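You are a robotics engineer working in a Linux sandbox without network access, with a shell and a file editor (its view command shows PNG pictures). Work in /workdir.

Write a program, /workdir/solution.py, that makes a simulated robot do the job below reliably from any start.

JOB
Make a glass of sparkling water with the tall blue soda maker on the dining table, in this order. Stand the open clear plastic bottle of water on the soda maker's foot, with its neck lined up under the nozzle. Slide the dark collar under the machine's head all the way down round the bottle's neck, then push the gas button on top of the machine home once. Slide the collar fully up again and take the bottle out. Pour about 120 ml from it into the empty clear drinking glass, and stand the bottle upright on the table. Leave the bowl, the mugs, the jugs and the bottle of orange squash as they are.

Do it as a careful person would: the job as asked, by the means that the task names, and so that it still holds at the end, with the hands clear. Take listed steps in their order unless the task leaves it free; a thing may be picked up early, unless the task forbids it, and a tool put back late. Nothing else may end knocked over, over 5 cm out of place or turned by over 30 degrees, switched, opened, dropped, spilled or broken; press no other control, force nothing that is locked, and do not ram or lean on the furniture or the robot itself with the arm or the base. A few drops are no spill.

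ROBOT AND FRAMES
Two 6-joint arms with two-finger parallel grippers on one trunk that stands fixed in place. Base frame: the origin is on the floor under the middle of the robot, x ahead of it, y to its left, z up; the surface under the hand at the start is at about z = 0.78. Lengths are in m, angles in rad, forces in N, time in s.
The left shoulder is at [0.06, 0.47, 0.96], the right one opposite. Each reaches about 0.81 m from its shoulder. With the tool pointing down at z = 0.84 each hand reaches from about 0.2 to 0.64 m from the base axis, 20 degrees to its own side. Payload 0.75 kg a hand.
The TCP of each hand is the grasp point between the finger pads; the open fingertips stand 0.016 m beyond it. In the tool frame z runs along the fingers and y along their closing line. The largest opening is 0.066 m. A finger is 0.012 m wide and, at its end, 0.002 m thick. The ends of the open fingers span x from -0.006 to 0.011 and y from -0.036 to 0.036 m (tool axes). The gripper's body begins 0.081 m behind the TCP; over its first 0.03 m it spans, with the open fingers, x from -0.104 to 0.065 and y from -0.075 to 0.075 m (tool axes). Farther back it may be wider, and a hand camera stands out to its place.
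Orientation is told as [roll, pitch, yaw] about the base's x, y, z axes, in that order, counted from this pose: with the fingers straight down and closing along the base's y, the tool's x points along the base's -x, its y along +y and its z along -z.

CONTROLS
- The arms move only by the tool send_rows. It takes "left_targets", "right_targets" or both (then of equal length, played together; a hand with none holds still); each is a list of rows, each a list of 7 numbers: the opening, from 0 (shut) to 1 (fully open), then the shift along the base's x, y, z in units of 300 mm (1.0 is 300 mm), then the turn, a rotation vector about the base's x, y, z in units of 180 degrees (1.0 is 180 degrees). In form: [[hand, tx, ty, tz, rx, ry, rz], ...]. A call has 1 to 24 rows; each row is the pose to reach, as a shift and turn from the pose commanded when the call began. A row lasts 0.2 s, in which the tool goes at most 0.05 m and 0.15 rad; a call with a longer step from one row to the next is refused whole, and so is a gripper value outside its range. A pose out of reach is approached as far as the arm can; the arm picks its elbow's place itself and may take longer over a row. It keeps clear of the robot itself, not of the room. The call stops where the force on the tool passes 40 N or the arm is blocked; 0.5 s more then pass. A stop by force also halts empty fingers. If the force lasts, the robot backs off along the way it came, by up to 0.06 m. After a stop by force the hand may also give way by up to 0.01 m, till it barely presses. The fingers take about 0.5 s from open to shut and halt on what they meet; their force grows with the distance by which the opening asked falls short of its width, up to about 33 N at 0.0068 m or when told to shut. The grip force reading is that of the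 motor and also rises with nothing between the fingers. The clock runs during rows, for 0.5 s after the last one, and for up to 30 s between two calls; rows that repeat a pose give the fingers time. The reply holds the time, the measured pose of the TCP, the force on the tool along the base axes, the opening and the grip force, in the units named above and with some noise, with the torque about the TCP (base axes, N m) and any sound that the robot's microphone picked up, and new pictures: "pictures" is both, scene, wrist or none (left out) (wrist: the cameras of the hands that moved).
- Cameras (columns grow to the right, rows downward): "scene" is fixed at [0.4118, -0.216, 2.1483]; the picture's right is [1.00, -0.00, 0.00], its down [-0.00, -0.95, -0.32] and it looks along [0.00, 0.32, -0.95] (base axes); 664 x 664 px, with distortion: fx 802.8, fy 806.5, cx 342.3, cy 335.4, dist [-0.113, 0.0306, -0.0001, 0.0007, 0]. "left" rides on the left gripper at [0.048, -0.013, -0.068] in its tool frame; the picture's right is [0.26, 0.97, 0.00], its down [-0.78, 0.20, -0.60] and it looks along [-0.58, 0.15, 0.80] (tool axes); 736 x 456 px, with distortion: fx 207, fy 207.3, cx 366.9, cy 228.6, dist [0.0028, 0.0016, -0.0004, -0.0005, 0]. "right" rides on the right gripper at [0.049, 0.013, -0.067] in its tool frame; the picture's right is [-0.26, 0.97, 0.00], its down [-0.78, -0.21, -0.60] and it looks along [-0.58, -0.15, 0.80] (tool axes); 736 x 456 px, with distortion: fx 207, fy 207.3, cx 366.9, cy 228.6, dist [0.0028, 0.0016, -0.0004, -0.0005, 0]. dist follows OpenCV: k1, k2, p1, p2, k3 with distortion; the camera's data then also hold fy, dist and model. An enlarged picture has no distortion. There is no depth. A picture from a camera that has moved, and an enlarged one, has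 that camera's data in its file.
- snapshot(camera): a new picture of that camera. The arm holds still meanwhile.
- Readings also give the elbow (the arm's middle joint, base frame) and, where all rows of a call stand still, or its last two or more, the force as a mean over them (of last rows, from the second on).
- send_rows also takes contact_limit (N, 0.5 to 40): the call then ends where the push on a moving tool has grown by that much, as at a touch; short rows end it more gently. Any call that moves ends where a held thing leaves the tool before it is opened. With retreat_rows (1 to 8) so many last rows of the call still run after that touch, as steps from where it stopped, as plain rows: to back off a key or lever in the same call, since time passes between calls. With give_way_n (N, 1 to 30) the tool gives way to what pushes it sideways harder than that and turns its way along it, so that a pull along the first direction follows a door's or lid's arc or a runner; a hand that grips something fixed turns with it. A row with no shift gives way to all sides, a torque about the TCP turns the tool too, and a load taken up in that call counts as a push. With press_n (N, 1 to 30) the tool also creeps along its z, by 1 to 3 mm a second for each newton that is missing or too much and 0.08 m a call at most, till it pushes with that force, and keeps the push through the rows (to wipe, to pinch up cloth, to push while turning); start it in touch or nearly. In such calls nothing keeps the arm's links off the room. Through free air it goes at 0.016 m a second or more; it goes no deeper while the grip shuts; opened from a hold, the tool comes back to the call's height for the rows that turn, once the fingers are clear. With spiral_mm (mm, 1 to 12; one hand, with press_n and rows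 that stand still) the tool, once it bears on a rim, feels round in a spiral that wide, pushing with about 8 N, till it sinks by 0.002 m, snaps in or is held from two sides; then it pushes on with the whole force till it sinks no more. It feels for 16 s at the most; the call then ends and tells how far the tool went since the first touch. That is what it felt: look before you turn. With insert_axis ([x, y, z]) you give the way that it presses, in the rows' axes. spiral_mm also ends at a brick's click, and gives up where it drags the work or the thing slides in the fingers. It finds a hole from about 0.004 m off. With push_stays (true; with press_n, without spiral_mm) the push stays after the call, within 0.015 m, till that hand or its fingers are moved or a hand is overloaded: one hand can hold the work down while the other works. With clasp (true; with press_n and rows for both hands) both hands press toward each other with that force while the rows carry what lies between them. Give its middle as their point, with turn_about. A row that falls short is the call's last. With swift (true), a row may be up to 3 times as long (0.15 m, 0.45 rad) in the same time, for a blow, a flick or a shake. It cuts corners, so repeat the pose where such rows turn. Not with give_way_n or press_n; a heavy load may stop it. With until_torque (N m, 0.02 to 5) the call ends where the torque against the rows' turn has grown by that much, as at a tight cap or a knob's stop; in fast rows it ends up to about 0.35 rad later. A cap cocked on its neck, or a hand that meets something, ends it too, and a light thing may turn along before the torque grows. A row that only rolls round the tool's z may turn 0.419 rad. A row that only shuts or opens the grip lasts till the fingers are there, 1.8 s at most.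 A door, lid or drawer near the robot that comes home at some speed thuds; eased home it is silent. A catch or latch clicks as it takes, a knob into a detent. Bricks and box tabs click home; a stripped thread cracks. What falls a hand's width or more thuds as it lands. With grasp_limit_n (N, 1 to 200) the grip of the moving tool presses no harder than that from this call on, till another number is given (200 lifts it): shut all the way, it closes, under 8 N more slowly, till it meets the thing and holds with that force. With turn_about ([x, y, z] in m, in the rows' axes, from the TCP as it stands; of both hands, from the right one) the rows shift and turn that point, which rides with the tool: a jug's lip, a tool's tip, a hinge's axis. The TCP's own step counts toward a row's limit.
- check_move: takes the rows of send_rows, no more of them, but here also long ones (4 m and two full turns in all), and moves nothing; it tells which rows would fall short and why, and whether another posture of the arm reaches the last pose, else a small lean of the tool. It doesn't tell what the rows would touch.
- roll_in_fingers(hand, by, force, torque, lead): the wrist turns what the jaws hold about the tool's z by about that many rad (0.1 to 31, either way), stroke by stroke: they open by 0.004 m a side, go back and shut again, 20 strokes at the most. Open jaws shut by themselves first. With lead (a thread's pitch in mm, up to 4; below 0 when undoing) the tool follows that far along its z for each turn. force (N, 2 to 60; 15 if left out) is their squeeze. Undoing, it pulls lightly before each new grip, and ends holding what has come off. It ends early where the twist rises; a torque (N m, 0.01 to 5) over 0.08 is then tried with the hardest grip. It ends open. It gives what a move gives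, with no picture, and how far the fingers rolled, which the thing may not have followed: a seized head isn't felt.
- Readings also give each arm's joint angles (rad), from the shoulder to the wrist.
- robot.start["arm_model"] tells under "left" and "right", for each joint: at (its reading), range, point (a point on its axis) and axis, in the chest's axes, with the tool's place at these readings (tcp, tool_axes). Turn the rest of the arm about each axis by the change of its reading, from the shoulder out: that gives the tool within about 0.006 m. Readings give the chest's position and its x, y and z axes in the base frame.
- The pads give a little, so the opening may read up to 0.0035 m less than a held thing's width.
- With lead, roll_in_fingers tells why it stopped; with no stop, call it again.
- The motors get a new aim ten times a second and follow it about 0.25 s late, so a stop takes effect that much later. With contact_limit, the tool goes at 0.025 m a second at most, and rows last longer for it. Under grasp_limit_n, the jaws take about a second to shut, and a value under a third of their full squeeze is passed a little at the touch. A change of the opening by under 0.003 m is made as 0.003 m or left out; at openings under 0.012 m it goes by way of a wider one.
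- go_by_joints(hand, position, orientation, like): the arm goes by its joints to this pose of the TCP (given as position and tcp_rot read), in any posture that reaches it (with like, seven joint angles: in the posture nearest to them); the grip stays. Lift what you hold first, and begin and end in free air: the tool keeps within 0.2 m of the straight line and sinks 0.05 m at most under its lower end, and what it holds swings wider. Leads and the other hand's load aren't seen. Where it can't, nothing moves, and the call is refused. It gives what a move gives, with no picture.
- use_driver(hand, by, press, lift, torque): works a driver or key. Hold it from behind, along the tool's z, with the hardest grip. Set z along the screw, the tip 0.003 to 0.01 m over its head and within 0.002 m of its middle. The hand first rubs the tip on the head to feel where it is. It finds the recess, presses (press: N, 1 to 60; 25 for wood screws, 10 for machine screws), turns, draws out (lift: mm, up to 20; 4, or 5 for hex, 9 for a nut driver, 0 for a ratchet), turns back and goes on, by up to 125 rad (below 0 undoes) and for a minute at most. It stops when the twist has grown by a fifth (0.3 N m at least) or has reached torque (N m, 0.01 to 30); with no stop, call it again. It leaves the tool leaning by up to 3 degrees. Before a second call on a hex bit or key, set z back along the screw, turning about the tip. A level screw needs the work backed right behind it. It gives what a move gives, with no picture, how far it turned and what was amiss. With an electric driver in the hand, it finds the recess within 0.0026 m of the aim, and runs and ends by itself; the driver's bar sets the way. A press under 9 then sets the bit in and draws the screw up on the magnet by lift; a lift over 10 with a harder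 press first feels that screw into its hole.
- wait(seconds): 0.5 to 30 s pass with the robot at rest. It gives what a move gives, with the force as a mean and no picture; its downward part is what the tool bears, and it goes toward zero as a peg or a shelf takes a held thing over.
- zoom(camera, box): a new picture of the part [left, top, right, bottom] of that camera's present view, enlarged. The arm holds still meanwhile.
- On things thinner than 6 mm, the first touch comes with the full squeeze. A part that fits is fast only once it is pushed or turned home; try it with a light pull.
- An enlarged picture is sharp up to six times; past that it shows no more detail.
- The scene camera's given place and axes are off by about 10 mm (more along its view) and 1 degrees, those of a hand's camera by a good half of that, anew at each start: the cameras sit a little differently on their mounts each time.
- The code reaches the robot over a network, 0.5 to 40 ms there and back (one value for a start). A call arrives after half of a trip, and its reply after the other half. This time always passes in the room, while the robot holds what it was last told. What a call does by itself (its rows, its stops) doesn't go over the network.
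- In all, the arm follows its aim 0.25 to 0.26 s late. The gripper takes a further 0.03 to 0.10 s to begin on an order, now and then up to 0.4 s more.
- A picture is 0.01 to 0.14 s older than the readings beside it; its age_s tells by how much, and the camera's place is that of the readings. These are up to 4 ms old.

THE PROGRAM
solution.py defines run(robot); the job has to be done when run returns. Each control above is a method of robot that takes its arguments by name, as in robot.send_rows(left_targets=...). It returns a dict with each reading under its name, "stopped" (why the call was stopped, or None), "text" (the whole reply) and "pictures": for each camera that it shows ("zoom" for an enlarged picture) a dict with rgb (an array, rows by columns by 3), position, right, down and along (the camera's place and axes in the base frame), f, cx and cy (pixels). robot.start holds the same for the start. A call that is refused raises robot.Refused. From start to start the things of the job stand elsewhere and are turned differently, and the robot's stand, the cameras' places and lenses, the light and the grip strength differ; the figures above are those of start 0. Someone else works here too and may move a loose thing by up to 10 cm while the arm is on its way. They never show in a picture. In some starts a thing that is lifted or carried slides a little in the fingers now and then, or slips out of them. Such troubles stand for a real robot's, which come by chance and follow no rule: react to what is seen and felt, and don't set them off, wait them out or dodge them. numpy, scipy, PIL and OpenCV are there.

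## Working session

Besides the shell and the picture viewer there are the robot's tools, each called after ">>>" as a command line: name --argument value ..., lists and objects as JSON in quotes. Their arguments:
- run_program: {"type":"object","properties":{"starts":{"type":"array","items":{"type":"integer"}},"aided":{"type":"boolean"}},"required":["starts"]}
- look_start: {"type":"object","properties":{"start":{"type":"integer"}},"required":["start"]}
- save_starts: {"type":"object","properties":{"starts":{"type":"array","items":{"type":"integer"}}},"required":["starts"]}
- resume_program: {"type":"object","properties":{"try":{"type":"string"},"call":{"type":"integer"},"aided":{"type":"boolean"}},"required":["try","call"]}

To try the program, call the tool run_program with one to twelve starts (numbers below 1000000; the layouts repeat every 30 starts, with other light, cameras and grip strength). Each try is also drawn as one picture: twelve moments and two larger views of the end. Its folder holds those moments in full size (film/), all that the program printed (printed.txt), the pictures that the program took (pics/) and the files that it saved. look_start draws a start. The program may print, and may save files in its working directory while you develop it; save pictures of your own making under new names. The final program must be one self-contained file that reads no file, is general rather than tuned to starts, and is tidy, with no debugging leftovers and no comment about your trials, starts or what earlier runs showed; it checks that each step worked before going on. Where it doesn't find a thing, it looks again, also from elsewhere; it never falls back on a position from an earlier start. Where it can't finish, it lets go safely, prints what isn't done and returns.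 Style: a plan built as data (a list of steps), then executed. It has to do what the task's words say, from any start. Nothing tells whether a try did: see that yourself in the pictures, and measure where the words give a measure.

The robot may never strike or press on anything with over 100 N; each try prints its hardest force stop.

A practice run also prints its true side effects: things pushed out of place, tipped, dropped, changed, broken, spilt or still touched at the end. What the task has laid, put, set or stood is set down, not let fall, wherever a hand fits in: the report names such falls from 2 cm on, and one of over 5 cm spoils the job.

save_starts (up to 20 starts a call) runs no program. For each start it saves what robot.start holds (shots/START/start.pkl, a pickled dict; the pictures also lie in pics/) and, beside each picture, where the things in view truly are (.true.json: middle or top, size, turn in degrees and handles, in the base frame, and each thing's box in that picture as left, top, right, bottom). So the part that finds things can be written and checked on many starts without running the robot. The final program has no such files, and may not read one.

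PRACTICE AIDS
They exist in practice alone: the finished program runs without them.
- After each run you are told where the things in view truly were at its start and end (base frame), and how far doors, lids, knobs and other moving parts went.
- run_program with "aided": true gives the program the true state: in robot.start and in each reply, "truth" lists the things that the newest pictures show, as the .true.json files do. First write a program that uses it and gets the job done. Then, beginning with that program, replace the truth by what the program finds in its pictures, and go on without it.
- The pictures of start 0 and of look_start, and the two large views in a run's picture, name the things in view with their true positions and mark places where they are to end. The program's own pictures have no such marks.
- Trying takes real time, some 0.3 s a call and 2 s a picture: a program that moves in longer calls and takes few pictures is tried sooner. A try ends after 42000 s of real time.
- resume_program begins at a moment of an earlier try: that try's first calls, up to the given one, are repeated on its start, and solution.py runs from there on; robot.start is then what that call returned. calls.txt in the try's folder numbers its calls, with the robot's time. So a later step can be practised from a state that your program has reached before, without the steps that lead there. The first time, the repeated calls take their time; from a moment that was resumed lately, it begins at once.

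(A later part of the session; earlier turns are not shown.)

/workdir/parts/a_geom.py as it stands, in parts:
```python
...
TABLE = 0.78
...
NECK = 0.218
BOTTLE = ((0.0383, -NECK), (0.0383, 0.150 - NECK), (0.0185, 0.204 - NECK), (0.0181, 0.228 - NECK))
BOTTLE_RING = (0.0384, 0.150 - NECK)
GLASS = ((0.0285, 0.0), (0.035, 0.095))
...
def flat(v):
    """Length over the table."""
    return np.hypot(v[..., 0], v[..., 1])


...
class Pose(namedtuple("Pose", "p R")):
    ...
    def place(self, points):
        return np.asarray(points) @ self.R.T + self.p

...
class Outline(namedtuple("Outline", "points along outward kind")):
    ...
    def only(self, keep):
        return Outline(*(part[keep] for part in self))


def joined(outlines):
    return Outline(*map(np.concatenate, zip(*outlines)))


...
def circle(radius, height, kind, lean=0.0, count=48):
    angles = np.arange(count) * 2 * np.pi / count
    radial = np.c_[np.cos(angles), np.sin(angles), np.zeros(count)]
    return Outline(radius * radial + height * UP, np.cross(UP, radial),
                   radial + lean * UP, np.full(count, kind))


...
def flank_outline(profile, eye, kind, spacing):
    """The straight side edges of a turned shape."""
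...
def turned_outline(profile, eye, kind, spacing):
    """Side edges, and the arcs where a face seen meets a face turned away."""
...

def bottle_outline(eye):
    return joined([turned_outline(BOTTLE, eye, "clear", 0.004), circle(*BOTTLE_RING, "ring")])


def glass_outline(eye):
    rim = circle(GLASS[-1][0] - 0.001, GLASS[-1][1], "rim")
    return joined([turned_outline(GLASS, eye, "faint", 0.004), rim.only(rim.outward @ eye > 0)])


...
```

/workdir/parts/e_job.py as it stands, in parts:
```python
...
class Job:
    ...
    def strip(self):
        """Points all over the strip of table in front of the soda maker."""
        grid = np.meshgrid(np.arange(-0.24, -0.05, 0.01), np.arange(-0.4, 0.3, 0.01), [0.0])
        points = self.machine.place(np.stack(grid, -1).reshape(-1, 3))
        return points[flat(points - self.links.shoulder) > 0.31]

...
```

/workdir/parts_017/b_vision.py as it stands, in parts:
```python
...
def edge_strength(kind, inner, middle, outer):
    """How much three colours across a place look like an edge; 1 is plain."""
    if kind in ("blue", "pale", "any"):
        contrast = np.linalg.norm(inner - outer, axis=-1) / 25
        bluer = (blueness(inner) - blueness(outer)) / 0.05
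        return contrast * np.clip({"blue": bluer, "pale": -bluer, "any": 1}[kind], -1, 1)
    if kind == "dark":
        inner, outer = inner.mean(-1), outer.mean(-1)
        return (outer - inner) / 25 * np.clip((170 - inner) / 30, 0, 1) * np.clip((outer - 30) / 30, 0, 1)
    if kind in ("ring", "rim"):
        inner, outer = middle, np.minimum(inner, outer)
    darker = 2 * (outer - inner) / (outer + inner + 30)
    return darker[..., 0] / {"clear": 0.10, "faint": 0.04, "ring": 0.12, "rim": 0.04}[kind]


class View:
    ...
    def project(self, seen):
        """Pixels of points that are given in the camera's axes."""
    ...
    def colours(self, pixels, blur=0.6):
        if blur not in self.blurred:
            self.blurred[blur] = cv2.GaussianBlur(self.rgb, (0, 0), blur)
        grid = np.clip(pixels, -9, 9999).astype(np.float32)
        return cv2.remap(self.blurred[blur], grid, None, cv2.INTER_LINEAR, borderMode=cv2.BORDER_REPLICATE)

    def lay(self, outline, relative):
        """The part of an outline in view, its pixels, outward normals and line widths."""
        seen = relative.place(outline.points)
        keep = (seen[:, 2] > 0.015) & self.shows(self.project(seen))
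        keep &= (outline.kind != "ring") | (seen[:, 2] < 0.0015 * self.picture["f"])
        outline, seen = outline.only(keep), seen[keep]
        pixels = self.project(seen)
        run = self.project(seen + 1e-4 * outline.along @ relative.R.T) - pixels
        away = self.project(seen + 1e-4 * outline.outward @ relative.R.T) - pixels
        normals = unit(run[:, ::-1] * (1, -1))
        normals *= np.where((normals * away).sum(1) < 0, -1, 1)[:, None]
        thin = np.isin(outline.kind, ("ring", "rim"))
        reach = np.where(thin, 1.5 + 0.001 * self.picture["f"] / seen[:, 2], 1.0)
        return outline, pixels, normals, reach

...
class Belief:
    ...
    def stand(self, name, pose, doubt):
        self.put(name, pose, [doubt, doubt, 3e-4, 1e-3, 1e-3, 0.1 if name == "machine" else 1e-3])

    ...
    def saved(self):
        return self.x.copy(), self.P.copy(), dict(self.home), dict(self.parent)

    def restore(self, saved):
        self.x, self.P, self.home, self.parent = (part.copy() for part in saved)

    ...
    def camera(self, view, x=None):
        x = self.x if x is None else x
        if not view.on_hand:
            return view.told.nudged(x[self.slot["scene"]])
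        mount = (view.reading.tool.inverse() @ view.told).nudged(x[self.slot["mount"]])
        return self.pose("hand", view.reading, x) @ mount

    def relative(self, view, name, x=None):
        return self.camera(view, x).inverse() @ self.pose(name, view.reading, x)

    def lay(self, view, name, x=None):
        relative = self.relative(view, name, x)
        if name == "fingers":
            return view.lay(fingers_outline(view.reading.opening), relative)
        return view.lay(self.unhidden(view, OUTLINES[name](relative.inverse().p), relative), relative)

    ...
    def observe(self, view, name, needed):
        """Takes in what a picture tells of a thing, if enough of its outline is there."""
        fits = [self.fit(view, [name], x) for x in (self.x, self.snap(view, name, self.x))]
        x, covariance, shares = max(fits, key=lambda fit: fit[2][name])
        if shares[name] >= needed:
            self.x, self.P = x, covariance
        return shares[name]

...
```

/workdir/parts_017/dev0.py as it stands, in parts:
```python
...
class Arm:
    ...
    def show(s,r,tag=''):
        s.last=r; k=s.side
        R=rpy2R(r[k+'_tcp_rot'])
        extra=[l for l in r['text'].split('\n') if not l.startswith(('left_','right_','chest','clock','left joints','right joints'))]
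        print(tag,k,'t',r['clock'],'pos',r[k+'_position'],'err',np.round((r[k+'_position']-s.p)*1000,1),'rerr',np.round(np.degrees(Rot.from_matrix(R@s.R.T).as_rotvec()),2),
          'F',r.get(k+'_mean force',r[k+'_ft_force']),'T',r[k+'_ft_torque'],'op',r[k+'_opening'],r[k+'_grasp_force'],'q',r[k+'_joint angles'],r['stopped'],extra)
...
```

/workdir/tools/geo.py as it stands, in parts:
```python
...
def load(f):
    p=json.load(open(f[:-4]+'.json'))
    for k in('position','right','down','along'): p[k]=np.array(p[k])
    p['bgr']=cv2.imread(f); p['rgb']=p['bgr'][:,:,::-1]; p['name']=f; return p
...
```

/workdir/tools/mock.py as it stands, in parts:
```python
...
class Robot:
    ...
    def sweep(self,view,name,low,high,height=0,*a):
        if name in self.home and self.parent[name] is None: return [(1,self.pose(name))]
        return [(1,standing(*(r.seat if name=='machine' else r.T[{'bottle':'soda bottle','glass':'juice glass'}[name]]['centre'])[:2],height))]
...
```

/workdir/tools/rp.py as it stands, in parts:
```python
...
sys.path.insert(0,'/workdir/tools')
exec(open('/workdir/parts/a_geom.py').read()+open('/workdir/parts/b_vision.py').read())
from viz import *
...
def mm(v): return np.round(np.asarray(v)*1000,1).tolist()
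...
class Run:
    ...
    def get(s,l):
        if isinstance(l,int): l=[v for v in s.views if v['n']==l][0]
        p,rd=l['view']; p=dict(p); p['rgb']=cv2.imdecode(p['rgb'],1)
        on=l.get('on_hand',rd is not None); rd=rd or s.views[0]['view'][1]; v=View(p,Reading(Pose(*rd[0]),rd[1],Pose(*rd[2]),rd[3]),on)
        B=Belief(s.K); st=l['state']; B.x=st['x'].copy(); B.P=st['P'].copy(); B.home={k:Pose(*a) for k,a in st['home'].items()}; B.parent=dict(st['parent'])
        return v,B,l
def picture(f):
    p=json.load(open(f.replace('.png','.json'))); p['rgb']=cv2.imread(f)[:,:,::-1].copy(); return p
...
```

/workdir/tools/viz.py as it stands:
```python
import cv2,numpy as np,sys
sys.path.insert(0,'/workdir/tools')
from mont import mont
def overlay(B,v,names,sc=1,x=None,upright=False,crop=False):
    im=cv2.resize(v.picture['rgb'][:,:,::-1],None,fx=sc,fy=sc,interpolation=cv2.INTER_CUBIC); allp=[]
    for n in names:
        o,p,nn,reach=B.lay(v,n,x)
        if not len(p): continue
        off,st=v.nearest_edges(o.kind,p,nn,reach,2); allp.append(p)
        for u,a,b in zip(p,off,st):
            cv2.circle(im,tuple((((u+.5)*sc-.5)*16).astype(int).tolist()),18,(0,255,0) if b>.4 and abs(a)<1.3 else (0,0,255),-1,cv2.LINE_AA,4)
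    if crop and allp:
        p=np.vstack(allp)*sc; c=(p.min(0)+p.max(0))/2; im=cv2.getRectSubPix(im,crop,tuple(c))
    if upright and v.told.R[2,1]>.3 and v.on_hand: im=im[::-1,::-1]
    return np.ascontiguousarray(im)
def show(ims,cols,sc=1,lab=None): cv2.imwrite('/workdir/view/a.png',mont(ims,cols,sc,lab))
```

View /workdir/view/a.png

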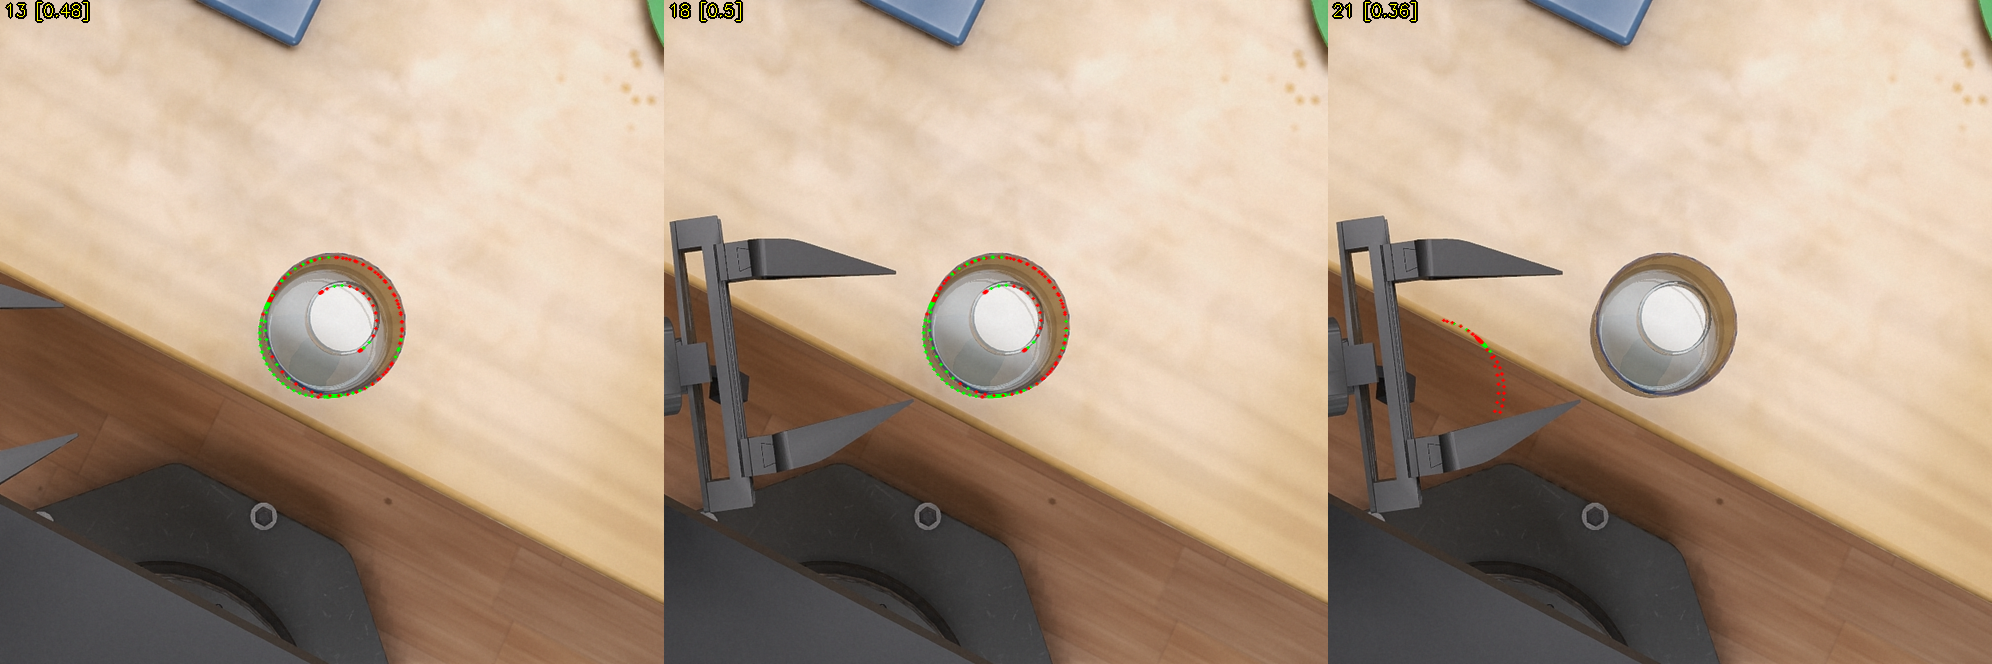

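```bash
cd /workdir; cat > tools/t_loc.py <<'E'
import sys; sys.path.insert(0,'/workdir/tools')
from rp import *
from multiprocessing import Pool
TN={'bottle':'soda bottle','glass':'juice glass'}
def job(run):
    R=Run(run); out=[]
    for l in R.views:
        if l.get('on_hand',True) or 'dist' in l['view'][0]: continue
        for name in ('bottle','glass'):
            if name not in l['tag'] or TN[name] not in l['truth']: continue
            v,B,_=R.get(l)
            if B.parent.get(name)=='hand': continue
            cam=B.camera(v); ray=cam.R@np.array([(v.size[0]/2-v.picture['cx'])/v.picture['f'],(v.size[1]/2-v.picture['cy'])/v.picture['f'],1]); H=(name=='bottle')*NECK
            near=cam.p+ray*(TABLE+H/2-cam.p[2])/ray[2]
            tr=np.array(l['truth'][TN[name]]['centre'])
            found=B.sweep(v,name,near[:2]-.115,near[:2]+.115,H,.0015,1.5)
            keep=[]
            for s,p in found:
                if all(flat(p.p-k[1].p)>.03 for k in keep): keep.append((s,p))
                if len(keep)==3: break
            before=B.saved(); row=[]
            for s,p in keep:
                B.restore(before); B.stand(name,p,.003); n=len(B.lay(v,name)[1]); sh=B.observe(v,name,0)
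                row.append(f"{'T' if flat(p.p-tr)<.035 else 'f'}{s:.2f}/{sh:.2f}/{n}")
            out.append(f"{run} {l['n']} {name} off {flat(near-tr):.2f} "+' '.join(row))
    return out
if __name__=='__main__':
    for o in Pool(2).map(job,sys.argv[1:]): print('\n'.join(o))
E
time python3 tools/t_loc.py 022_start2 022_start7 022_start21 022_start6 > /tmp/loc.txt; grep bottle /tmp/loc.txt | awk '{k=$1 $5 substr($6,1,4) substr($7,1,4); if(!(k in s)) print; s[k]=1}' | cut -c5-; grep glass /tmp/loc.txt | cut -c5-
```

```text
start2 3 bottle off 0.01 T0.36/0.48/208 f0.35/0.33/208 f0.31/0.38/208
start2 8 bottle off 0.01 T0.46/0.50/208 f0.37/0.32/208 f0.34/0.39/208
start2 18 bottle off 0.01 f0.58/0.47/68 T0.45/0.50/208 f0.36/0.29/208
start2 19 bottle off 0.14 T0.53/0.49/208 f0.42/0.43/108 f0.36/0.22/208
start2 21 bottle off 0.01 f0.60/0.10/87 T0.45/0.48/208 f0.38/0.29/208
start2 304 bottle off 0.01 T0.52/0.53/208 f0.32/0.46/108 f0.30/0.15/196
start2 308 bottle off 0.01 T0.52/0.54/208 f0.42/0.45/109 f0.30/0.18/193
start2 326 bottle off 0.01 f0.48/0.54/99 T0.37/0.58/208 f0.30/0.19/196
start7 3 bottle off 0.00 T0.52/0.52/208 f0.19/0.19/208 f0.17/0.19/208
start7 39 bottle off 0.01 T0.47/0.53/208 f0.19/0.09/208 f0.18/0.20/208
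start7 61 bottle off 0.01 T0.47/0.56/208 f0.27/0.08/121 f0.21/0.00/86
start7 375 bottle off 0.04 T0.64/0.54/208 f0.21/0.17/208 f0.18/0.16/208
start21 3 bottle off 0.18 f0.51/0.36/231 f0.44/0.27/231 f0.29/0.36/228
start21 5 bottle off 0.00 T0.43/0.47/231 T0.35/0.47/227 f0.27/0.11/221
start21 11 bottle off 0.01 T0.42/0.52/227 f0.26/0.12/221 f0.21/0.11/222
start21 399 bottle off 0.05 T0.62/0.44/208 f0.14/0.21/208 f0.14/0.09/208
start21 401 bottle off 0.00 T0.52/0.42/208 f0.14/0.08/208 f0.13/0.04/208
start21 403 bottle off 0.25 f0.51/0.36/230 f0.46/0.27/231 f0.20/0.17/223
start21 415 bottle off 0.05 T0.53/0.43/208 f0.15/0.22/204 f0.14/0.09/208
start21 511 bottle off 0.04 T0.51/0.42/208 f0.15/0.22/208 f0.13/0.08/208
start21 570 bottle off 0.01 T0.57/0.42/208 f0.15/0.09/208 f0.13/0.21/208
start21 583 bottle off 0.04 T0.61/0.42/209 f0.17/0.24/208 f0.15/0.08/208
start21 630 bottle off 0.00 T0.61/0.45/208 f0.14/0.09/208 f0.13/0.22/208
start6 3 bottle off 0.01 T0.48/0.47/208 f0.36/0.28/208 f0.32/0.25/208
start6 4 bottle off 0.53 f0.38/0.22/194 f0.28/0.39/67 f0.22/0.06/142
start6 5 bottle off 0.31 f0.46/0.46/102 f0.38/0.21/135 f0.33/0.18/193
start6 15 bottle off 0.01 T0.51/0.52/208 f0.32/0.32/208 f0.32/0.24/208
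start6 24 bottle off 0.01 T0.52/0.54/208 f0.45/0.01/82 f0.32/0.31/208
start6 100 bottle off 0.01 T0.60/0.55/208 f0.34/0.31/208 f0.29/0.23/208
start6 105 bottle off 0.01 T0.61/0.54/208 f0.45/0.00/57 f0.34/0.28/208
start6 214 bottle off 0.00 T0.52/0.52/208 f0.33/0.28/208 f0.21/0.17/208
start2 5 glass off 0.01 T0.83/0.93/121 f0.34/0.28/120 f0.31/0.33/121
start2 47 glass off 0.01 T0.83/0.93/121 f0.62/0.37/69 f0.49/0.45/26
start2 251 glass off 0.01 f0.32/0.28/119 f0.31/0.24/117 f0.25/0.35/102
start2 272 glass off 0.01 T0.80/0.97/39 f0.56/0.00/0 f0.45/0.26/33
start2 386 glass off 0.00 T0.65/1.00/44 f0.32/0.29/14 f0.31/0.39/108
start7 5 glass off 0.32 f0.61/0.58/31 f0.58/0.38/110 f0.55/0.40/73
start7 6 glass off 0.32 f0.73/0.41/57 f0.64/0.53/38 f0.59/0.37/71
start7 7 glass off 0.41 f0.62/0.39/121 f0.50/0.29/90 f0.49/0.42/63
start7 11 glass off 0.32 f0.62/0.35/31 f0.60/0.39/110 f0.56/0.41/73
start7 12 glass off 0.32 f0.74/0.48/57 f0.63/0.39/38 f0.59/0.30/71
start7 13 glass off 0.42 f0.63/0.49/120 f0.55/0.35/95 f0.42/0.29/67
start7 21 glass off 0.32 f0.75/0.42/37 f0.64/0.47/74 f0.18/0.34/71
start7 22 glass off 0.28 f0.60/0.43/72 f0.47/0.39/57 f0.15/0.07/120
start7 23 glass off 0.42 f0.63/0.41/121 f0.58/0.39/95 f0.41/0.30/67
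start7 31 glass off 0.00 T0.66/0.64/54 f0.35/0.30/120 f0.27/0.38/105
start7 32 glass off 0.32 f0.65/0.45/108 f0.56/0.36/42 f0.55/0.40/81
start7 33 glass off 0.28 f0.65/0.36/75 f0.52/0.34/60 f0.14/0.07/120
start7 41 glass off 0.33 f0.63/0.36/108 f0.61/0.42/35 f0.53/0.25/71
start7 42 glass off 0.29 f0.54/0.45/73 f0.48/0.40/54 f0.16/0.07/120
start7 43 glass off 0.43 f0.64/0.39/121 f0.53/0.34/95 f0.39/0.26/121
start7 47 glass off 0.33 f0.64/0.44/108 f0.53/0.41/74 f0.53/0.40/58
start7 48 glass off 0.29 f0.62/0.39/72 f0.48/0.37/57 f0.12/0.09/112
start7 49 glass off 0.01 T0.67/0.87/65 f0.28/0.16/75 f0.23/0.14/101
start7 71 glass off 0.01 T0.54/0.83/121 f0.35/0.24/120 f0.33/0.31/120
start7 247 glass off 0.01 T0.58/0.32/32 f0.31/0.11/73 f0.30/0.19/64
start7 265 glass off 0.01 T0.63/0.87/105 f0.31/0.29/110 f0.24/0.08/89
start7 376 glass off 0.01 f0.75/0.49/74 f0.55/0.37/72 T0.51/0.83/121
start21 7 glass off 0.33 f0.61/0.44/120 f0.34/0.38/101 f0.32/0.26/114
start21 8 glass off 0.01 T0.55/0.70/120 f0.38/0.25/104 f0.37/0.27/79
start21 30 glass off 0.01 T0.63/0.72/109 f0.37/0.19/119 f0.36/0.25/80
start21 307 glass off 0.01 f0.43/0.30/19 f0.24/0.18/85
start21 355 glass off 0.01 f0.58/0.39/63 f0.30/0.21/59 f0.26/0.27/107
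start21 371 glass off 0.01 T0.41/0.51/96 f0.37/0.27/119 f0.30/0.34/119
start21 376 glass off 0.01 T0.39/0.59/120 f0.37/0.25/119 f0.30/0.30/119
start21 378 glass off 0.18 f0.65/0.48/119 f0.35/0.29/120 f0.29/0.30/105
start21 379 glass off 0.17 f0.63/0.49/119 f0.40/0.35/119 f0.29/0.25/78
start21 380 glass off 0.18 f0.67/0.53/119 f0.37/0.30/117 f0.32/0.26/101
start21 432 glass off 0.01 T0.40/0.62/120 f0.35/0.29/119 f0.32/0.32/118
start21 437 glass off 0.01 T0.41/0.62/120 f0.38/0.29/118 f0.35/0.26/119
start21 439 glass off 0.17 f0.64/0.53/119 f0.42/0.33/119 f0.33/0.25/120
start21 440 glass off 0.17 f0.64/0.45/119 f0.41/0.38/119 f0.35/0.24/120
start21 441 glass off 0.19 f0.64/0.47/119 f0.42/0.36/119 f0.34/0.31/87
start21 488 glass off 0.01 T0.42/0.59/120 f0.38/0.24/119 f0.31/0.27/117
start21 492 glass off 0.01 T0.41/0.62/120 f0.38/0.27/119 f0.32/0.28/118
start21 494 glass off 0.18 f0.65/0.46/119 f0.34/0.32/113 f0.32/0.36/120
start21 495 glass off 0.17 f0.63/0.52/119 f0.39/0.29/120 f0.30/0.21/111
start21 496 glass off 0.18 f0.66/0.48/119 f0.42/0.36/119 f0.35/0.35/79
start21 543 glass off 0.01 T0.41/0.62/120 f0.37/0.24/119 f0.33/0.29/118
start21 547 glass off 0.01 T0.42/0.58/120 f0.37/0.24/119 f0.34/0.33/118
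start21 549 glass off 0.18 f0.66/0.54/119 f0.36/0.31/113 f0.35/0.35/119
start21 550 glass off 0.41 f0.43/0.39/121 f0.39/0.38/58 f0.37/0.36/106
start21 551 glass off 0.18 f0.66/0.55/119 f0.43/0.34/119 f0.32/0.27/73
start21 601 glass off 0.01 T0.41/0.62/120 f0.37/0.28/119 f0.32/0.31/119
start21 605 glass off 0.01 T0.41/0.60/120 f0.39/0.28/119 f0.33/0.31/118
start21 607 glass off 0.18 f0.65/0.49/119 f0.36/0.33/120 f0.29/0.33/110
start21 608 glass off 0.17 f0.65/0.45/119 f0.39/0.37/119 f0.30/0.28/88
start21 609 glass off 0.18 f0.64/0.47/119 f0.36/0.30/32 f0.35/0.26/105
start21 661 glass off 0.01 T0.41/0.62/120 f0.38/0.30/119 f0.33/0.34/118
start21 665 glass off 0.01 T0.42/0.60/120 f0.38/0.24/119 f0.34/0.28/118
start21 667 glass off 0.19 f0.65/0.47/119 f0.37/0.32/116 f0.29/0.33/120
start21 668 glass off 0.18 f0.64/0.49/119 f0.41/0.31/119 f0.34/0.34/109
start21 669 glass off 0.17 f0.64/0.47/119 f0.41/0.36/120 f0.29/0.28/76
start21 687 glass off 0.01 T0.42/0.61/120 f0.37/0.28/119 f0.32/0.25/118
start6 11 glass off 0.24 f0.65/0.43/107 f0.52/0.36/55 f0.36/0.37/75
start6 12 glass off 0.01 T0.68/0.83/121 f0.36/0.26/92 f0.29/0.15/120
start6 34 glass off 0.01 T0.67/0.80/105 f0.45/0.22/121 f0.30/0.16/120
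start6 77 glass off 0.01 T0.65/0.85/114 f0.41/0.20/120 f0.27/0.18/120
start6 119 glass off 0.01 T0.67/0.86/117 f0.41/0.21/120 f0.25/0.17/120
start6 159 glass off 0.01 T0.82/0.86/110 f0.40/0.26/120 f0.25/0.19/120
start6 195 glass off 0.01 T0.75/0.87/113 f0.41/0.21/120 f0.26/0.11/121
start6 236 glass off 0.01 T0.76/0.84/116 f0.41/0.20/120 f0.25/0.16/120
start6 254 glass off 0.01 T0.75/0.84/121 f0.35/0.24/95 f0.32/0.22/120
real	0m57.652s
user	1m43.986s
sys	0m1.326s
```

```bash
cd /workdir; cat > tools/t_crop.py <<'E'
import sys; sys.path.insert(0,'/workdir/tools')
from rp import *
TN={'bottle':'soda bottle','glass':'juice glass'}
name=sys.argv[1]; ims=[]; lab=[]; W=int(sys.argv[2]); sc=float(sys.argv[3])
for a in sys.argv[4:]:
    run,n=a.split(':'); R=Run(run); v,B,l=R.get(int(n)); H=(name=='bottle')*NECK
    tr=np.array(l['truth'][TN[name]]['centre'])
    found=B.sweep(v,name,tr[:2]-.03,tr[:2]+.03,H,.001,1.5)
    B.stand(name,found[0][1],.003); sh=B.observe(v,name,0)
    im=overlay(B,v,[name],sc,crop=(W,W)); 
    o,p,_,_=B.lay(v,name); c=(p.min(0)+p.max(0))/2*sc
    raw=cv2.getRectSubPix(cv2.resize(v.picture['rgb'][:,:,::-1],None,fx=sc,fy=sc,interpolation=cv2.INTER_CUBIC),(W,W),tuple(c))
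    ims.append(np.vstack([raw,im])); lab.append(f'{a} {sh:.2f}')
show(ims,len(ims),1,lab)
E
python3 tools/t_crop.py bottle 480 2.5 022_start2:8 022_start7:39 022_start21:5 022_start21:401
```

```text
(no output)
```

View /workdir/view/a.png

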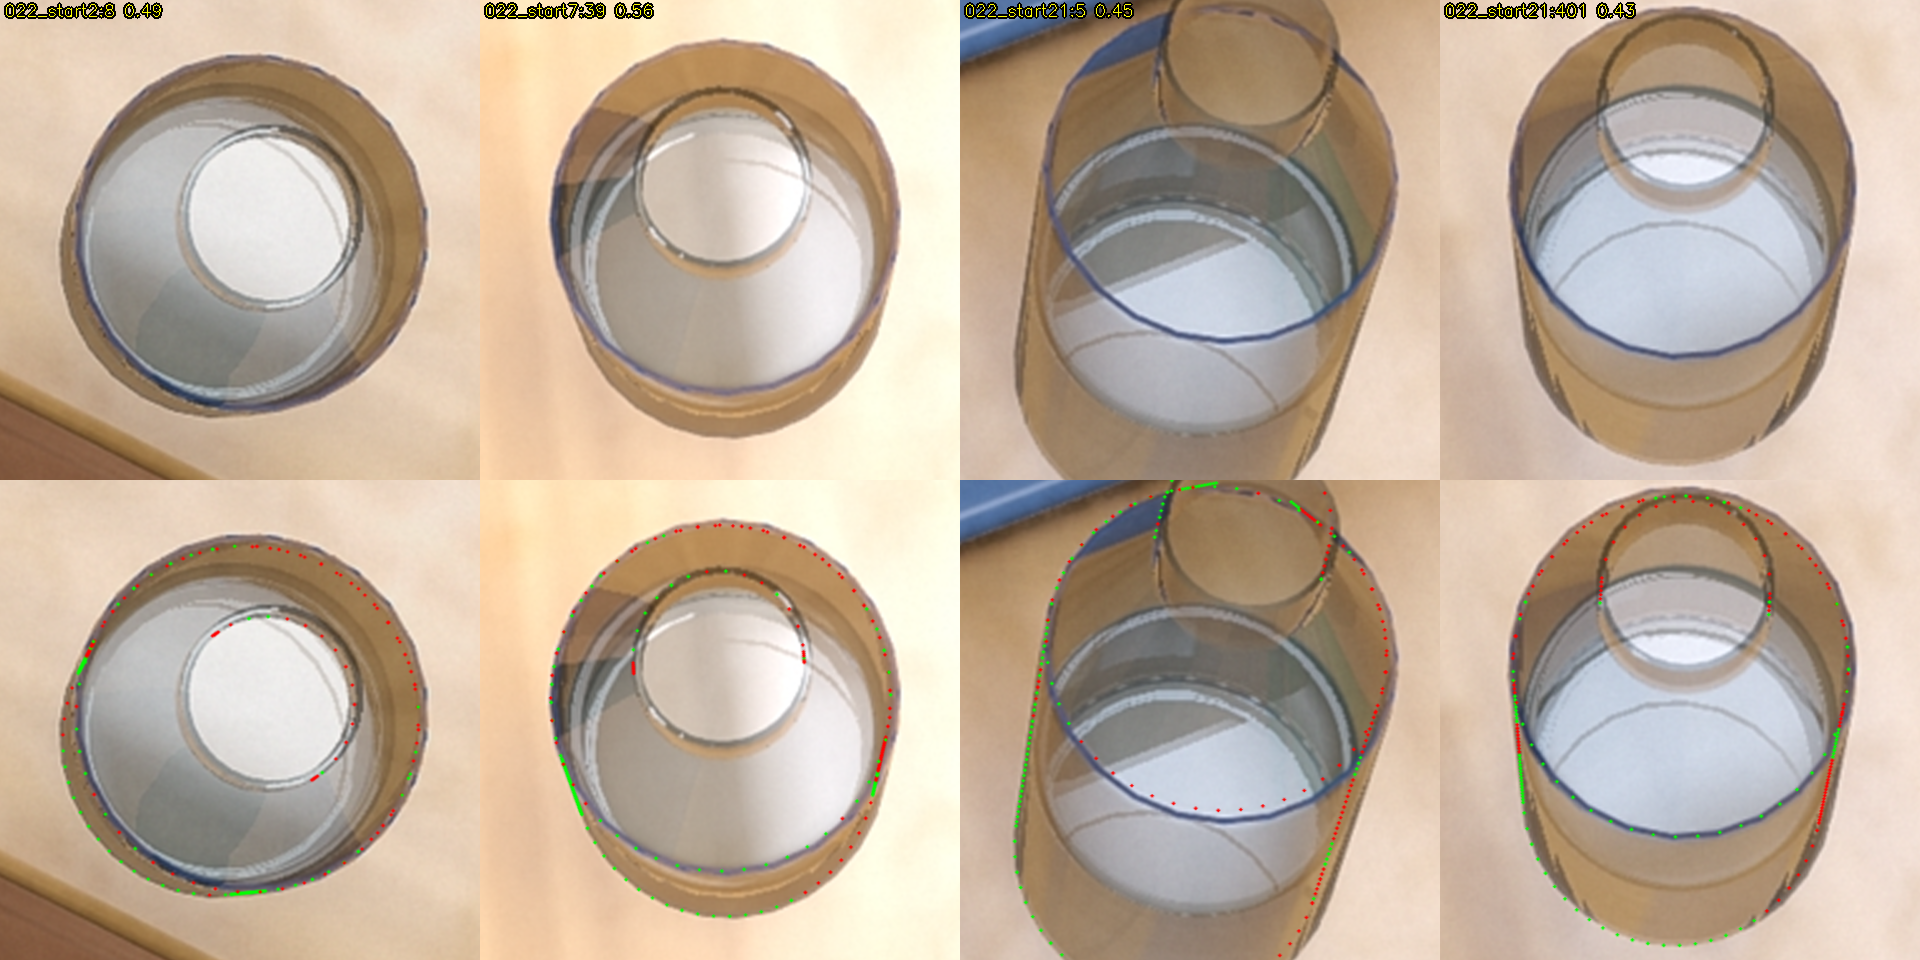

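```bash
cd /workdir; python3 - <<'E'
import json
for s in (0,2,7,21):
    T={t['name']:t for t in json.load(open(f'/workdir/shots/{s}/pics/000_scene.true.json'))['things']}
    print(T['soda bottle']); print(T.get('juice glass'))
E
grep -n "^BOTTLE\|^GLASS" parts_017/a_geom.py; cat tools/t_cb.py | head -50
```

```text
{'name': 'soda bottle', 'centre': [0.362, -0.013, 0.894], 'size': [0.08, 0.078, 0.228], 'yaw': 2.0, 'tilt': 0, 'foot_top_z': [0.78, 1.008], 'box': [294, 421, 347, 486]}
{'name': 'juice glass', 'centre': [0.521, 0.448, 0.828], 'size': [0.07, 0.068, 0.095], 'yaw': 114.0, 'tilt': 0, 'foot_top_z': [0.78, 0.875], 'box': [394, 173, 435, 228]}
{'name': 'soda bottle', 'centre': [0.355, 0.042, 0.894], 'size': [0.08, 0.078, 0.228], 'yaw': 48.0, 'tilt': 0, 'foot_top_z': [0.78, 1.008], 'box': [356, 407, 400, 450]}
{'name': 'juice glass', 'centre': [0.338, 0.342, 0.828], 'size': [0.07, 0.068, 0.095], 'yaw': 33.0, 'tilt': 0, 'foot_top_z': [0.78, 0.875], 'box': [222, 352, 260, 388]}
{'name': 'soda bottle', 'centre': [0.39, -0.097, 0.894], 'size': [0.08, 0.078, 0.228], 'yaw': 98.0, 'tilt': 0, 'foot_top_z': [0.78, 1.008], 'box': [311, 474, 360, 530]}
{'name': 'juice glass', 'centre': [0.336, 0.462, 0.828], 'size': [0.07, 0.068, 0.095], 'yaw': 36.0, 'tilt': 0, 'foot_top_z': [0.78, 0.875], 'box': [250, 196, 286, 246]}
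{'name': 'soda bottle', 'centre': [0.538, 0.042, 0.894], 'size': [0.08, 0.078, 0.228], 'yaw': -53.0, 'tilt': 0, 'foot_top_z': [0.78, 1.008], 'box': [364, 397, 410, 464]}
{'name': 'juice glass', 'centre': [0.525, 0.362, 0.828], 'size': [0.07, 0.068, 0.095], 'yaw': 166.0, 'tilt': 0, 'foot_top_z': [0.78, 0.875], 'box': [305, 290, 338, 335]}
35:BOTTLE = ((0.039, -NECK), (0.039, 0.150 - NECK), (0.0187, 0.204 - NECK), (0.0183, 0.228 - NECK))
36:BOTTLE_RING = (0.039, 0.150 - NECK)
37:GLASS = ((0.0285, 0.0), (0.035, 0.095))
38:GLASS_INSIDE = ((0.0266, 0.004), (0.0328, 0.095))
from rp import *
for name,ns in (('017_start0',(233,239)),('017_start7',(81,84)),('017_start17',(106,110))):
    R=Run(name)
    for n in ns:
        v,B,l=R.get(n); B.observe(v,'machine',.3); s0=B.saved(); out=[]
        for d in ((0,0),(.008,0),(0,.008),(-.015,0),(.03,.03),(-.05,.05)):
            B.restore(s0); B.home['bottle']=B.home['bottle'].shifted([*d,0]); B.loosen('bottle',[.003,.003,0,0,0,0]); s=B.observe(v,'bottle',.3)
            out+=[round(float(s),2),mm(B.pose('machine').inverse().place(B.pose('bottle').p)[:2])]
        print(name,n,*out)
```

```bash
cd /workdir; python3 tools/t_crop.py glass 400 2.4 022_start2:5 022_start7:71 022_start21:8 022_start21:432 022_start7:31
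```

```text
(no output)
```

View /workdir/view/a.png

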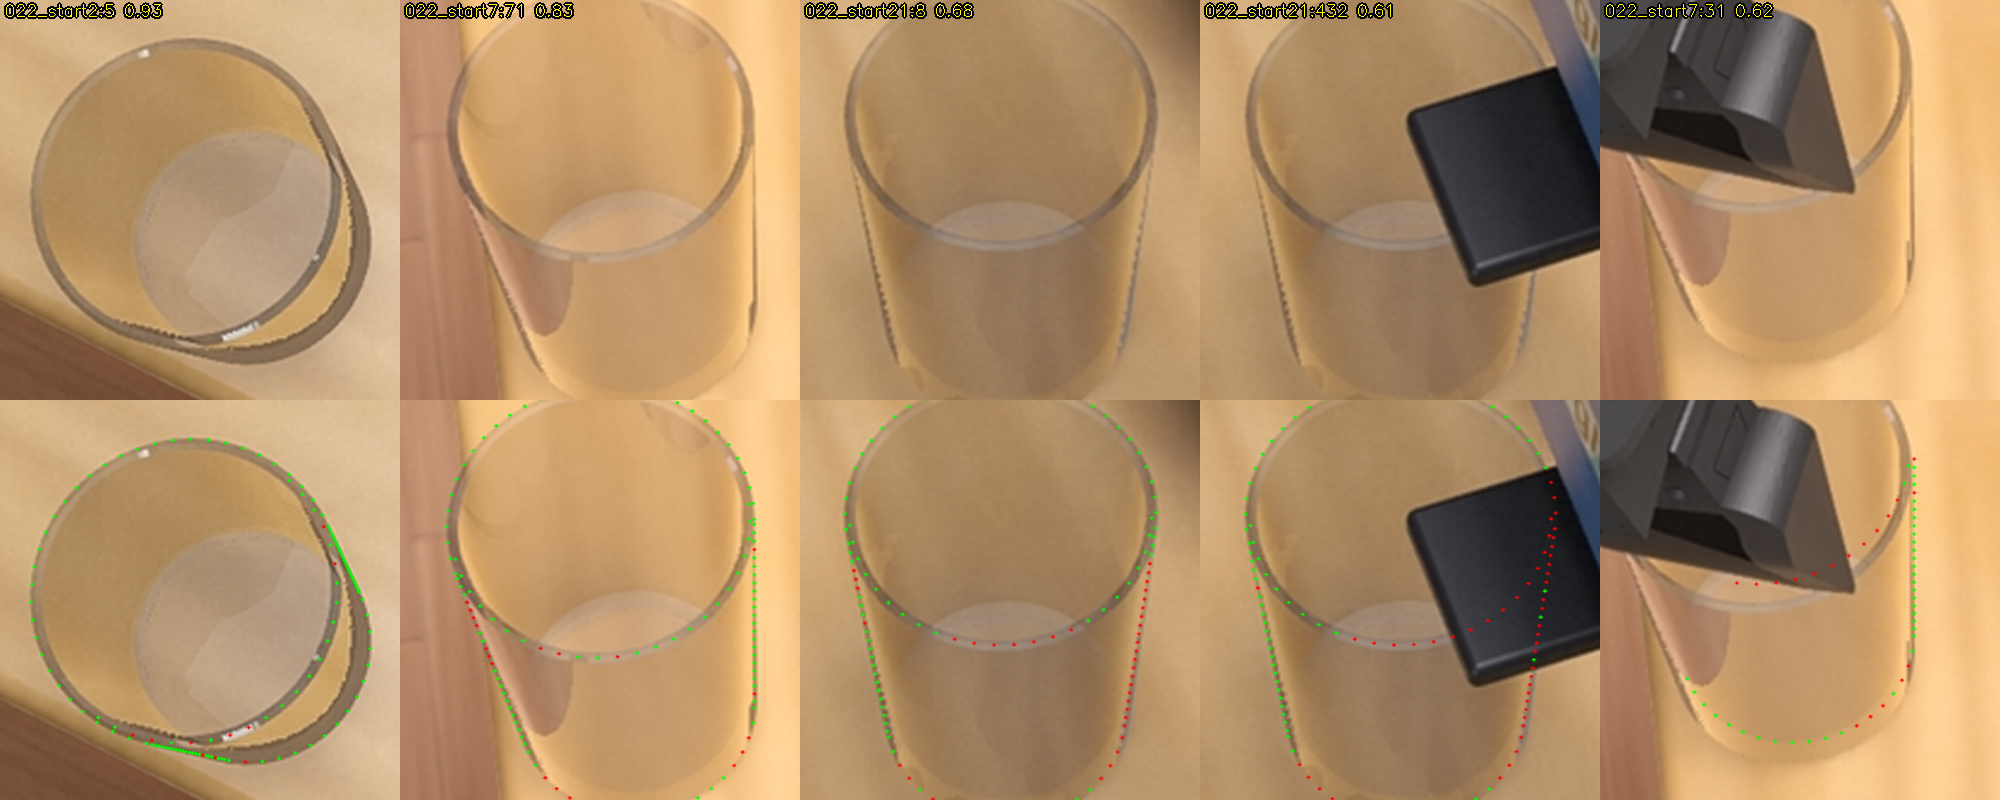

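```bash
cd /workdir; cat > tools/t_prof.py <<'E'
import sys; sys.path.insert(0,'/workdir/tools')
from rp import *
import rp
TN={'bottle':'soda bottle','glass':'juice glass'}
cases=[]
for a in '022_start2:8 022_start7:39 022_start21:5 022_start21:401 022_start6:15 022_start2:308 022_start7:375'.split():
    run,n=a.split(':'); R=Run(run); v,B,l=R.get(int(n)); tr=np.array(l['truth']['soda bottle']['centre'])
    found=B.sweep(v,'bottle',tr[:2]-.03,tr[:2]+.03,NECK,.001,1.5); cases.append((v,B,B.saved(),found[0][1]))
for rb,rr,zr,rn in [(.0383,.0384,.15,.0183),(.039,.039,.15,.0187),(.0393,.0395,.15,.019),(.0396,.0398,.15,.019),(.0396,.0395,.15,.0195),(.0396,.0395,.152,.0195),(.0396,.0395,.148,.0195),(.04,.04,.15,.0195),(.04,.0395,.15,.02)]:
    rp.BOTTLE=((rb,-NECK),(rb,zr-NECK),(rn+.0003,.204-NECK),(rn,.228-NECK)); rp.BOTTLE_RING=(rr,zr-NECK); out=[]
    for v,B,s,p in cases:
        B.restore(s); B.stand('bottle',p,.003); out.append(B.observe(v,'bottle',0))
    print(rb,rr,zr,rn,np.round(out,2),round(np.mean(out),3))
# rim profile
for a in '022_start2:5 022_start7:71 022_start21:8 022_start6:12'.split():
    run,n=a.split(':'); R=Run(run); v,B,l=R.get(int(n)); tr=np.array(l['truth']['juice glass']['centre'])
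    found=B.sweep(v,'glass',tr[:2]-.03,tr[:2]+.03,0,.001,1.5); B.stand('glass',found[0][1],.003); B.observe(v,'glass',0)
    rel=B.relative(v,'glass'); rs=np.arange(.029,.0391,.0005)
    c=np.array([v.colours(v.project(rel.place(circle(r,.095,'rim').points))[None])[0] for r in rs])
    g=(c[...,2]-c[...,0])/(c[...,2]+c[...,0]+20)
    print(a,'r',mm(rs)); print(np.round(np.median(g-g[-1],1)*100).astype(int)); print('  min over ring at peak',np.round(np.sort(g[10]-np.maximum(g[5],g[15]))[::4]*100).astype(int))
E
python3 tools/t_prof.py
```

```text
0.0383 0.0384 0.15 0.0183 [0.52 0.56 0.41 0.43 0.51 0.56 0.5 ] 0.498
0.039 0.039 0.15 0.0187 [0.7  0.78 0.55 0.67 0.67 0.71 0.74] 0.689
0.0393 0.0395 0.15 0.019 [0.77 0.76 0.6  0.7  0.72 0.6  0.78] 0.706
0.0396 0.0398 0.15 0.019 [0.72 0.72 0.7  0.76 0.75 0.61 0.69] 0.707
0.0396 0.0395 0.15 0.0195 [0.74 0.76 0.74 0.79 0.8  0.56 0.73] 0.729
0.0396 0.0395 0.152 0.0195 [0.74 0.77 0.75 0.79 0.77 0.55 0.72] 0.728
0.0396 0.0395 0.148 0.0195 [0.76 0.74 0.67 0.75 0.81 0.58 0.75] 0.721
0.04 0.04 0.15 0.0195 [0.66 0.57 0.84 0.67 0.73 0.53 0.6 ] 0.657
0.04 0.0395 0.15 0.02 [0.66 0.58 0.82 0.74 0.75 0.54 0.59] 0.668
022_start2:5 r [29.0, 29.5, 30.0, 30.5, 31.0, 31.5, 32.0, 32.5, 33.0, 33.5, 34.0, 34.5, 35.0, 35.5, 36.0, 36.5, 37.0, 37.5, 38.0, 38.5, 39.0]
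[-5 -5 -5 -6 -5 -5 -4 -1  1  2  2  1  1  1  1  0  0  0  0  0  0]
  min over ring at peak [-2 -2 -1 -1 -1  0  1  1  2  2  7  9]
022_start7:71 r [29.0, 29.5, 30.0, 30.5, 31.0, 31.5, 32.0, 32.5, 33.0, 33.5, 34.0, 34.5, 35.0, 35.5, 36.0, 36.5, 37.0, 37.5, 38.0, 38.5, 39.0]
[-1 -1 -1 -1  0  0  1  2  3  5  5  3  2  2  1  0  0  0  0  0  0]
  min over ring at peak [-2  0  2  2  3  3  4  4  4  5  5  6]
022_start21:8 r [29.0, 29.5, 30.0, 30.5, 31.0, 31.5, 32.0, 32.5, 33.0, 33.5, 34.0, 34.5, 35.0, 35.5, 36.0, 36.5, 37.0, 37.5, 38.0, 38.5, 39.0]
[1 1 1 1 1 1 2 3 5 6 5 4 3 3 2 1 0 0 0 0 0]
  min over ring at peak [1 2 3 3 3 4 4 4 5 5 6 7]
022_start6:12 r [29.0, 29.5, 30.0, 30.5, 31.0, 31.5, 32.0, 32.5, 33.0, 33.5, 34.0, 34.5, 35.0, 35.5, 36.0, 36.5, 37.0, 37.5, 38.0, 38.5, 39.0]
[-5 -5 -5 -5 -5 -4 -3 -1  1  3  2  2  1  1  1  0  0  0  0  0  0]
  min over ring at peak [-2 -1 -1  0  1  1  1  2  2  3  4 10]
```

```bash
cd /workdir; python3 - <<'E'
import re
p='parts/a_geom.py'; s=open(p).read()
s=s.replace('''def bottle_outline(eye):
    return joined([turned_outline(BOTTLE, eye, "clear", 0.004), circle(*BOTTLE_RING, "ring")])
''','''def bottle_outline(eye):
    """From the side, glancing light makes the bottle's wall seem thinner than from above."""
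    swell = (0.0011 * (eye[2] > 0.5), 0)
    return joined([turned_outline(np.add(BOTTLE, swell), eye, "clear", 0.004),
                   circle(*np.add(BOTTLE_RING, swell), "ring")])
''')
s=s.replace('''    rim = circle(GLASS[-1][0] - 0.001, GLASS[-1][1], "rim")
    return joined([turned_outline(GLASS, eye, "faint", 0.004), rim.only(rim.outward @ eye > 0)])
''','''    rim = circle(GLASS[-1][0] - 0.0012, GLASS[-1][1], "rim", count=96)
    return joined([flank_outline(GLASS, eye, "faint", 0.004), rim])
''')
open(p,'w').write(s)
p='parts/b_vision.py'; s=open(p).read()
s=s.replace('''    if kind in ("ring", "rim"):
        inner, outer = middle, np.minimum(inner, outer)
    darker = 2 * (outer - inner) / (outer + inner + 30)
    return darker[..., 0] / {"clear": 0.10, "faint": 0.04, "ring": 0.12, "rim": 0.04}[kind]
''','''    if kind == "rim":
        inner, middle, outer = (rgb[..., 0] - rgb[..., 2] for rgb in (inner, middle, outer))
        return (np.minimum(inner, outer) - middle) / 6
    if kind == "ring":
        inner, outer = middle, np.minimum(inner, outer)
    darker = 2 * (outer - inner) / (outer + inner + 30)
    return darker[..., 0] / {"clear": 0.10, "faint": 0.04, "ring": 0.12}[kind]
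''')
s=s.replace("1.5 + 0.001 * self.picture","1.5 + 0.0012 * self.picture")
open(p,'w').write(s)
E
cat > tools/sum_loc.py <<'E'
import re,sys,collections
for name in ('bottle','glass'):
    T=collections.defaultdict(list);F=[]
    for l in open('/tmp/loc.txt'):
        if f' {name} ' not in l: continue
        w=l.split(); seen=False
        for c in w[5:]:
            s,sh,n=map(float,c[1:].split('/'))
            if c[0]=='T' and not seen: T[w[0]].append((sh,s,int(n),w[1])); seen=True
            elif c[0]=='f': F.append((sh,s,int(n),w[0],w[1]))
        if not seen and float(w[4])<.1: print('  none',l.strip())
    print(name,'true (share,support,n) worst per run:'); 
    for k,v in T.items(): print('   ',k,sorted(v)[:3],'minsup',min(x[1] for x in v))
    print(' false by share',sorted(F)[::-1][:6]); print(' false by share, n>90',sorted(f for f in F if f[2]>90)[::-1][:6]); print(' false by support',sorted(F,key=lambda f:-f[1])[:5])
E
ls runs/*/log.pkl | tr '\n' ' '; time python3 tools/t_loc.py 022_start2 022_start7 022_start21 022_start6 017_start0 017_start17 017_start7 > /tmp/loc.txt; python3 tools/sum_loc.py
```

```text
runs/005_start10/log.pkl runs/005_start6/log.pkl runs/005_start9/log.pkl runs/007_start6/log.pkl runs/008_start0/log.pkl runs/009_start0/log.pkl runs/016_start0/log.pkl runs/016_start17/log.pkl runs/016_start7/log.pkl runs/017_start0/log.pkl runs/017_start17/log.pkl runs/017_start7/log.pkl runs/022_start2/log.pkl runs/022_start21/log.pkl runs/022_start6/log.pkl runs/022_start7/log.pkl bottle true (share,support,n) worst per run:
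    022_start2 [(0.58, 0.55, 210, '335'), (0.58, 0.55, 210, '340'), (0.58, 0.55, 210, '352')] minsup 0.54
    022_start7 [(0.74, 0.66, 210, '3'), (0.75, 0.69, 210, '39'), (0.75, 0.69, 210, '57')] minsup 0.64
    022_start21 [(0.61, 0.69, 229, '5'), (0.68, 0.68, 210, '570'), (0.69, 0.62, 230, '17')] minsup 0.62
    022_start6 [(0.61, 0.64, 210, '226'), (0.63, 0.63, 210, '214'), (0.63, 0.64, 210, '219')] minsup 0.59
    017_start0 [(0.69, 0.65, 210, '20'), (0.69, 0.78, 210, '3'), (0.7, 0.65, 210, '13')] minsup 0.65
    017_start17 [(0.2, 0.21, 210, '227'), (0.67, 0.74, 210, '18'), (0.69, 0.74, 210, '12')] minsup 0.21
    017_start7 [(0.72, 0.66, 210, '23'), (0.74, 0.69, 210, '16'), (0.74, 0.69, 210, '20')] minsup 0.64
 false by share [(0.48, 0.5, 109, '022_start2', '19'), (0.48, 0.3, 70, '022_start6', '4'), (0.47, 0.47, 95, '022_start2', '308'), (0.46, 0.46, 108, '022_start2', '356'), (0.46, 0.31, 91, '022_start2', '322'), (0.45, 0.43, 98, '022_start6', '5')]
 false by share, n>90 [(0.48, 0.5, 109, '022_start2', '19'), (0.47, 0.47, 95, '022_start2', '308'), (0.46, 0.46, 108, '022_start2', '356'), (0.46, 0.31, 91, '022_start2', '322'), (0.45, 0.43, 98, '022_start6', '5'), (0.43, 0.3, 98, '022_start2', '326')]
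 false by support [(0.17, 0.56, 98, '022_start2', '21'), (0.42, 0.54, 68, '022_start2', '18'), (0.12, 0.53, 94, '022_start2', '38'), (0.28, 0.51, 49, '017_start17', '229'), (0.48, 0.5, 109, '022_start2', '19')]
  none 022_start2 251 glass off 0.01 f0.22/0.18/132 f0.20/0.19/93 f0.16/0.17/142
  none 022_start21 307 glass off 0.01 f0.25/0.19/95 f0.00/0.00/70 f-0.00/0.02/44
  none 022_start21 355 glass off 0.01 f0.10/0.15/84 f0.04/0.17/131 f0.00/0.00/23
  none 017_start0 352 glass off 0.02 f0.50/0.05/11 f0.34/0.44/117 f0.20/0.20/86
glass true (share,support,n) worst per run:
    022_start2 [(0.94, 0.9, 142, '5'), (0.97, 0.41, 59, '386'), (0.99, 0.91, 142, '47')] minsup 0.41
    022_start7 [(0.36, 0.17, 46, '247'), (0.85, 0.42, 37, '31'), (0.87, 0.5, 142, '376')] minsup 0.17
    022_start21 [(0.65, 0.47, 127, '371'), (0.68, 0.48, 142, '488'), (0.68, 0.48, 142, '661')] minsup 0.47
    022_start6 [(0.86, 0.85, 142, '254'), (0.88, 0.83, 142, '236'), (0.88, 0.86, 142, '12')] minsup 0.64
    017_start0 [(0.98, 0.73, 142, '35'), (0.99, 0.71, 142, '345')] minsup 0.71
    017_start17 [(0.94, 0.59, 142, '31'), (0.95, 0.65, 142, '5')] minsup 0.59
    017_start7 [(0.87, 0.54, 142, '38'), (0.9, 0.74, 71, '13')] minsup 0.54
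 false by share [(0.74, 0.27, 29, '022_start7', '13'), (0.6, 0.26, 28, '022_start7', '23'), (0.59, 0.25, 32, '022_start7', '43'), (0.54, 0.53, 32, '017_start0', '5'), (0.52, 0.31, 27, '022_start7', '7'), (0.5, 0.52, 27, '022_start7', '6')]
 false by share, n>90 [(0.44, 0.34, 117, '017_start0', '352'), (0.4, 0.18, 142, '022_start21', '7'), (0.28, 0.22, 115, '022_start6', '11'), (0.26, 0.2, 118, '022_start7', '31'), (0.25, 0.18, 142, '022_start2', '5'), (0.24, 0.27, 123, '022_start7', '47')]
 false by support [(0.54, 0.53, 32, '017_start0', '5'), (0.5, 0.52, 27, '022_start7', '6'), (0.36, 0.52, 27, '022_start7', '12'), (0.05, 0.5, 11, '017_start0', '352'), (0.25, 0.49, 11, '017_start0', '345')]
real	1m3.381s
user	2m2.105s
sys	0m1.479s
```

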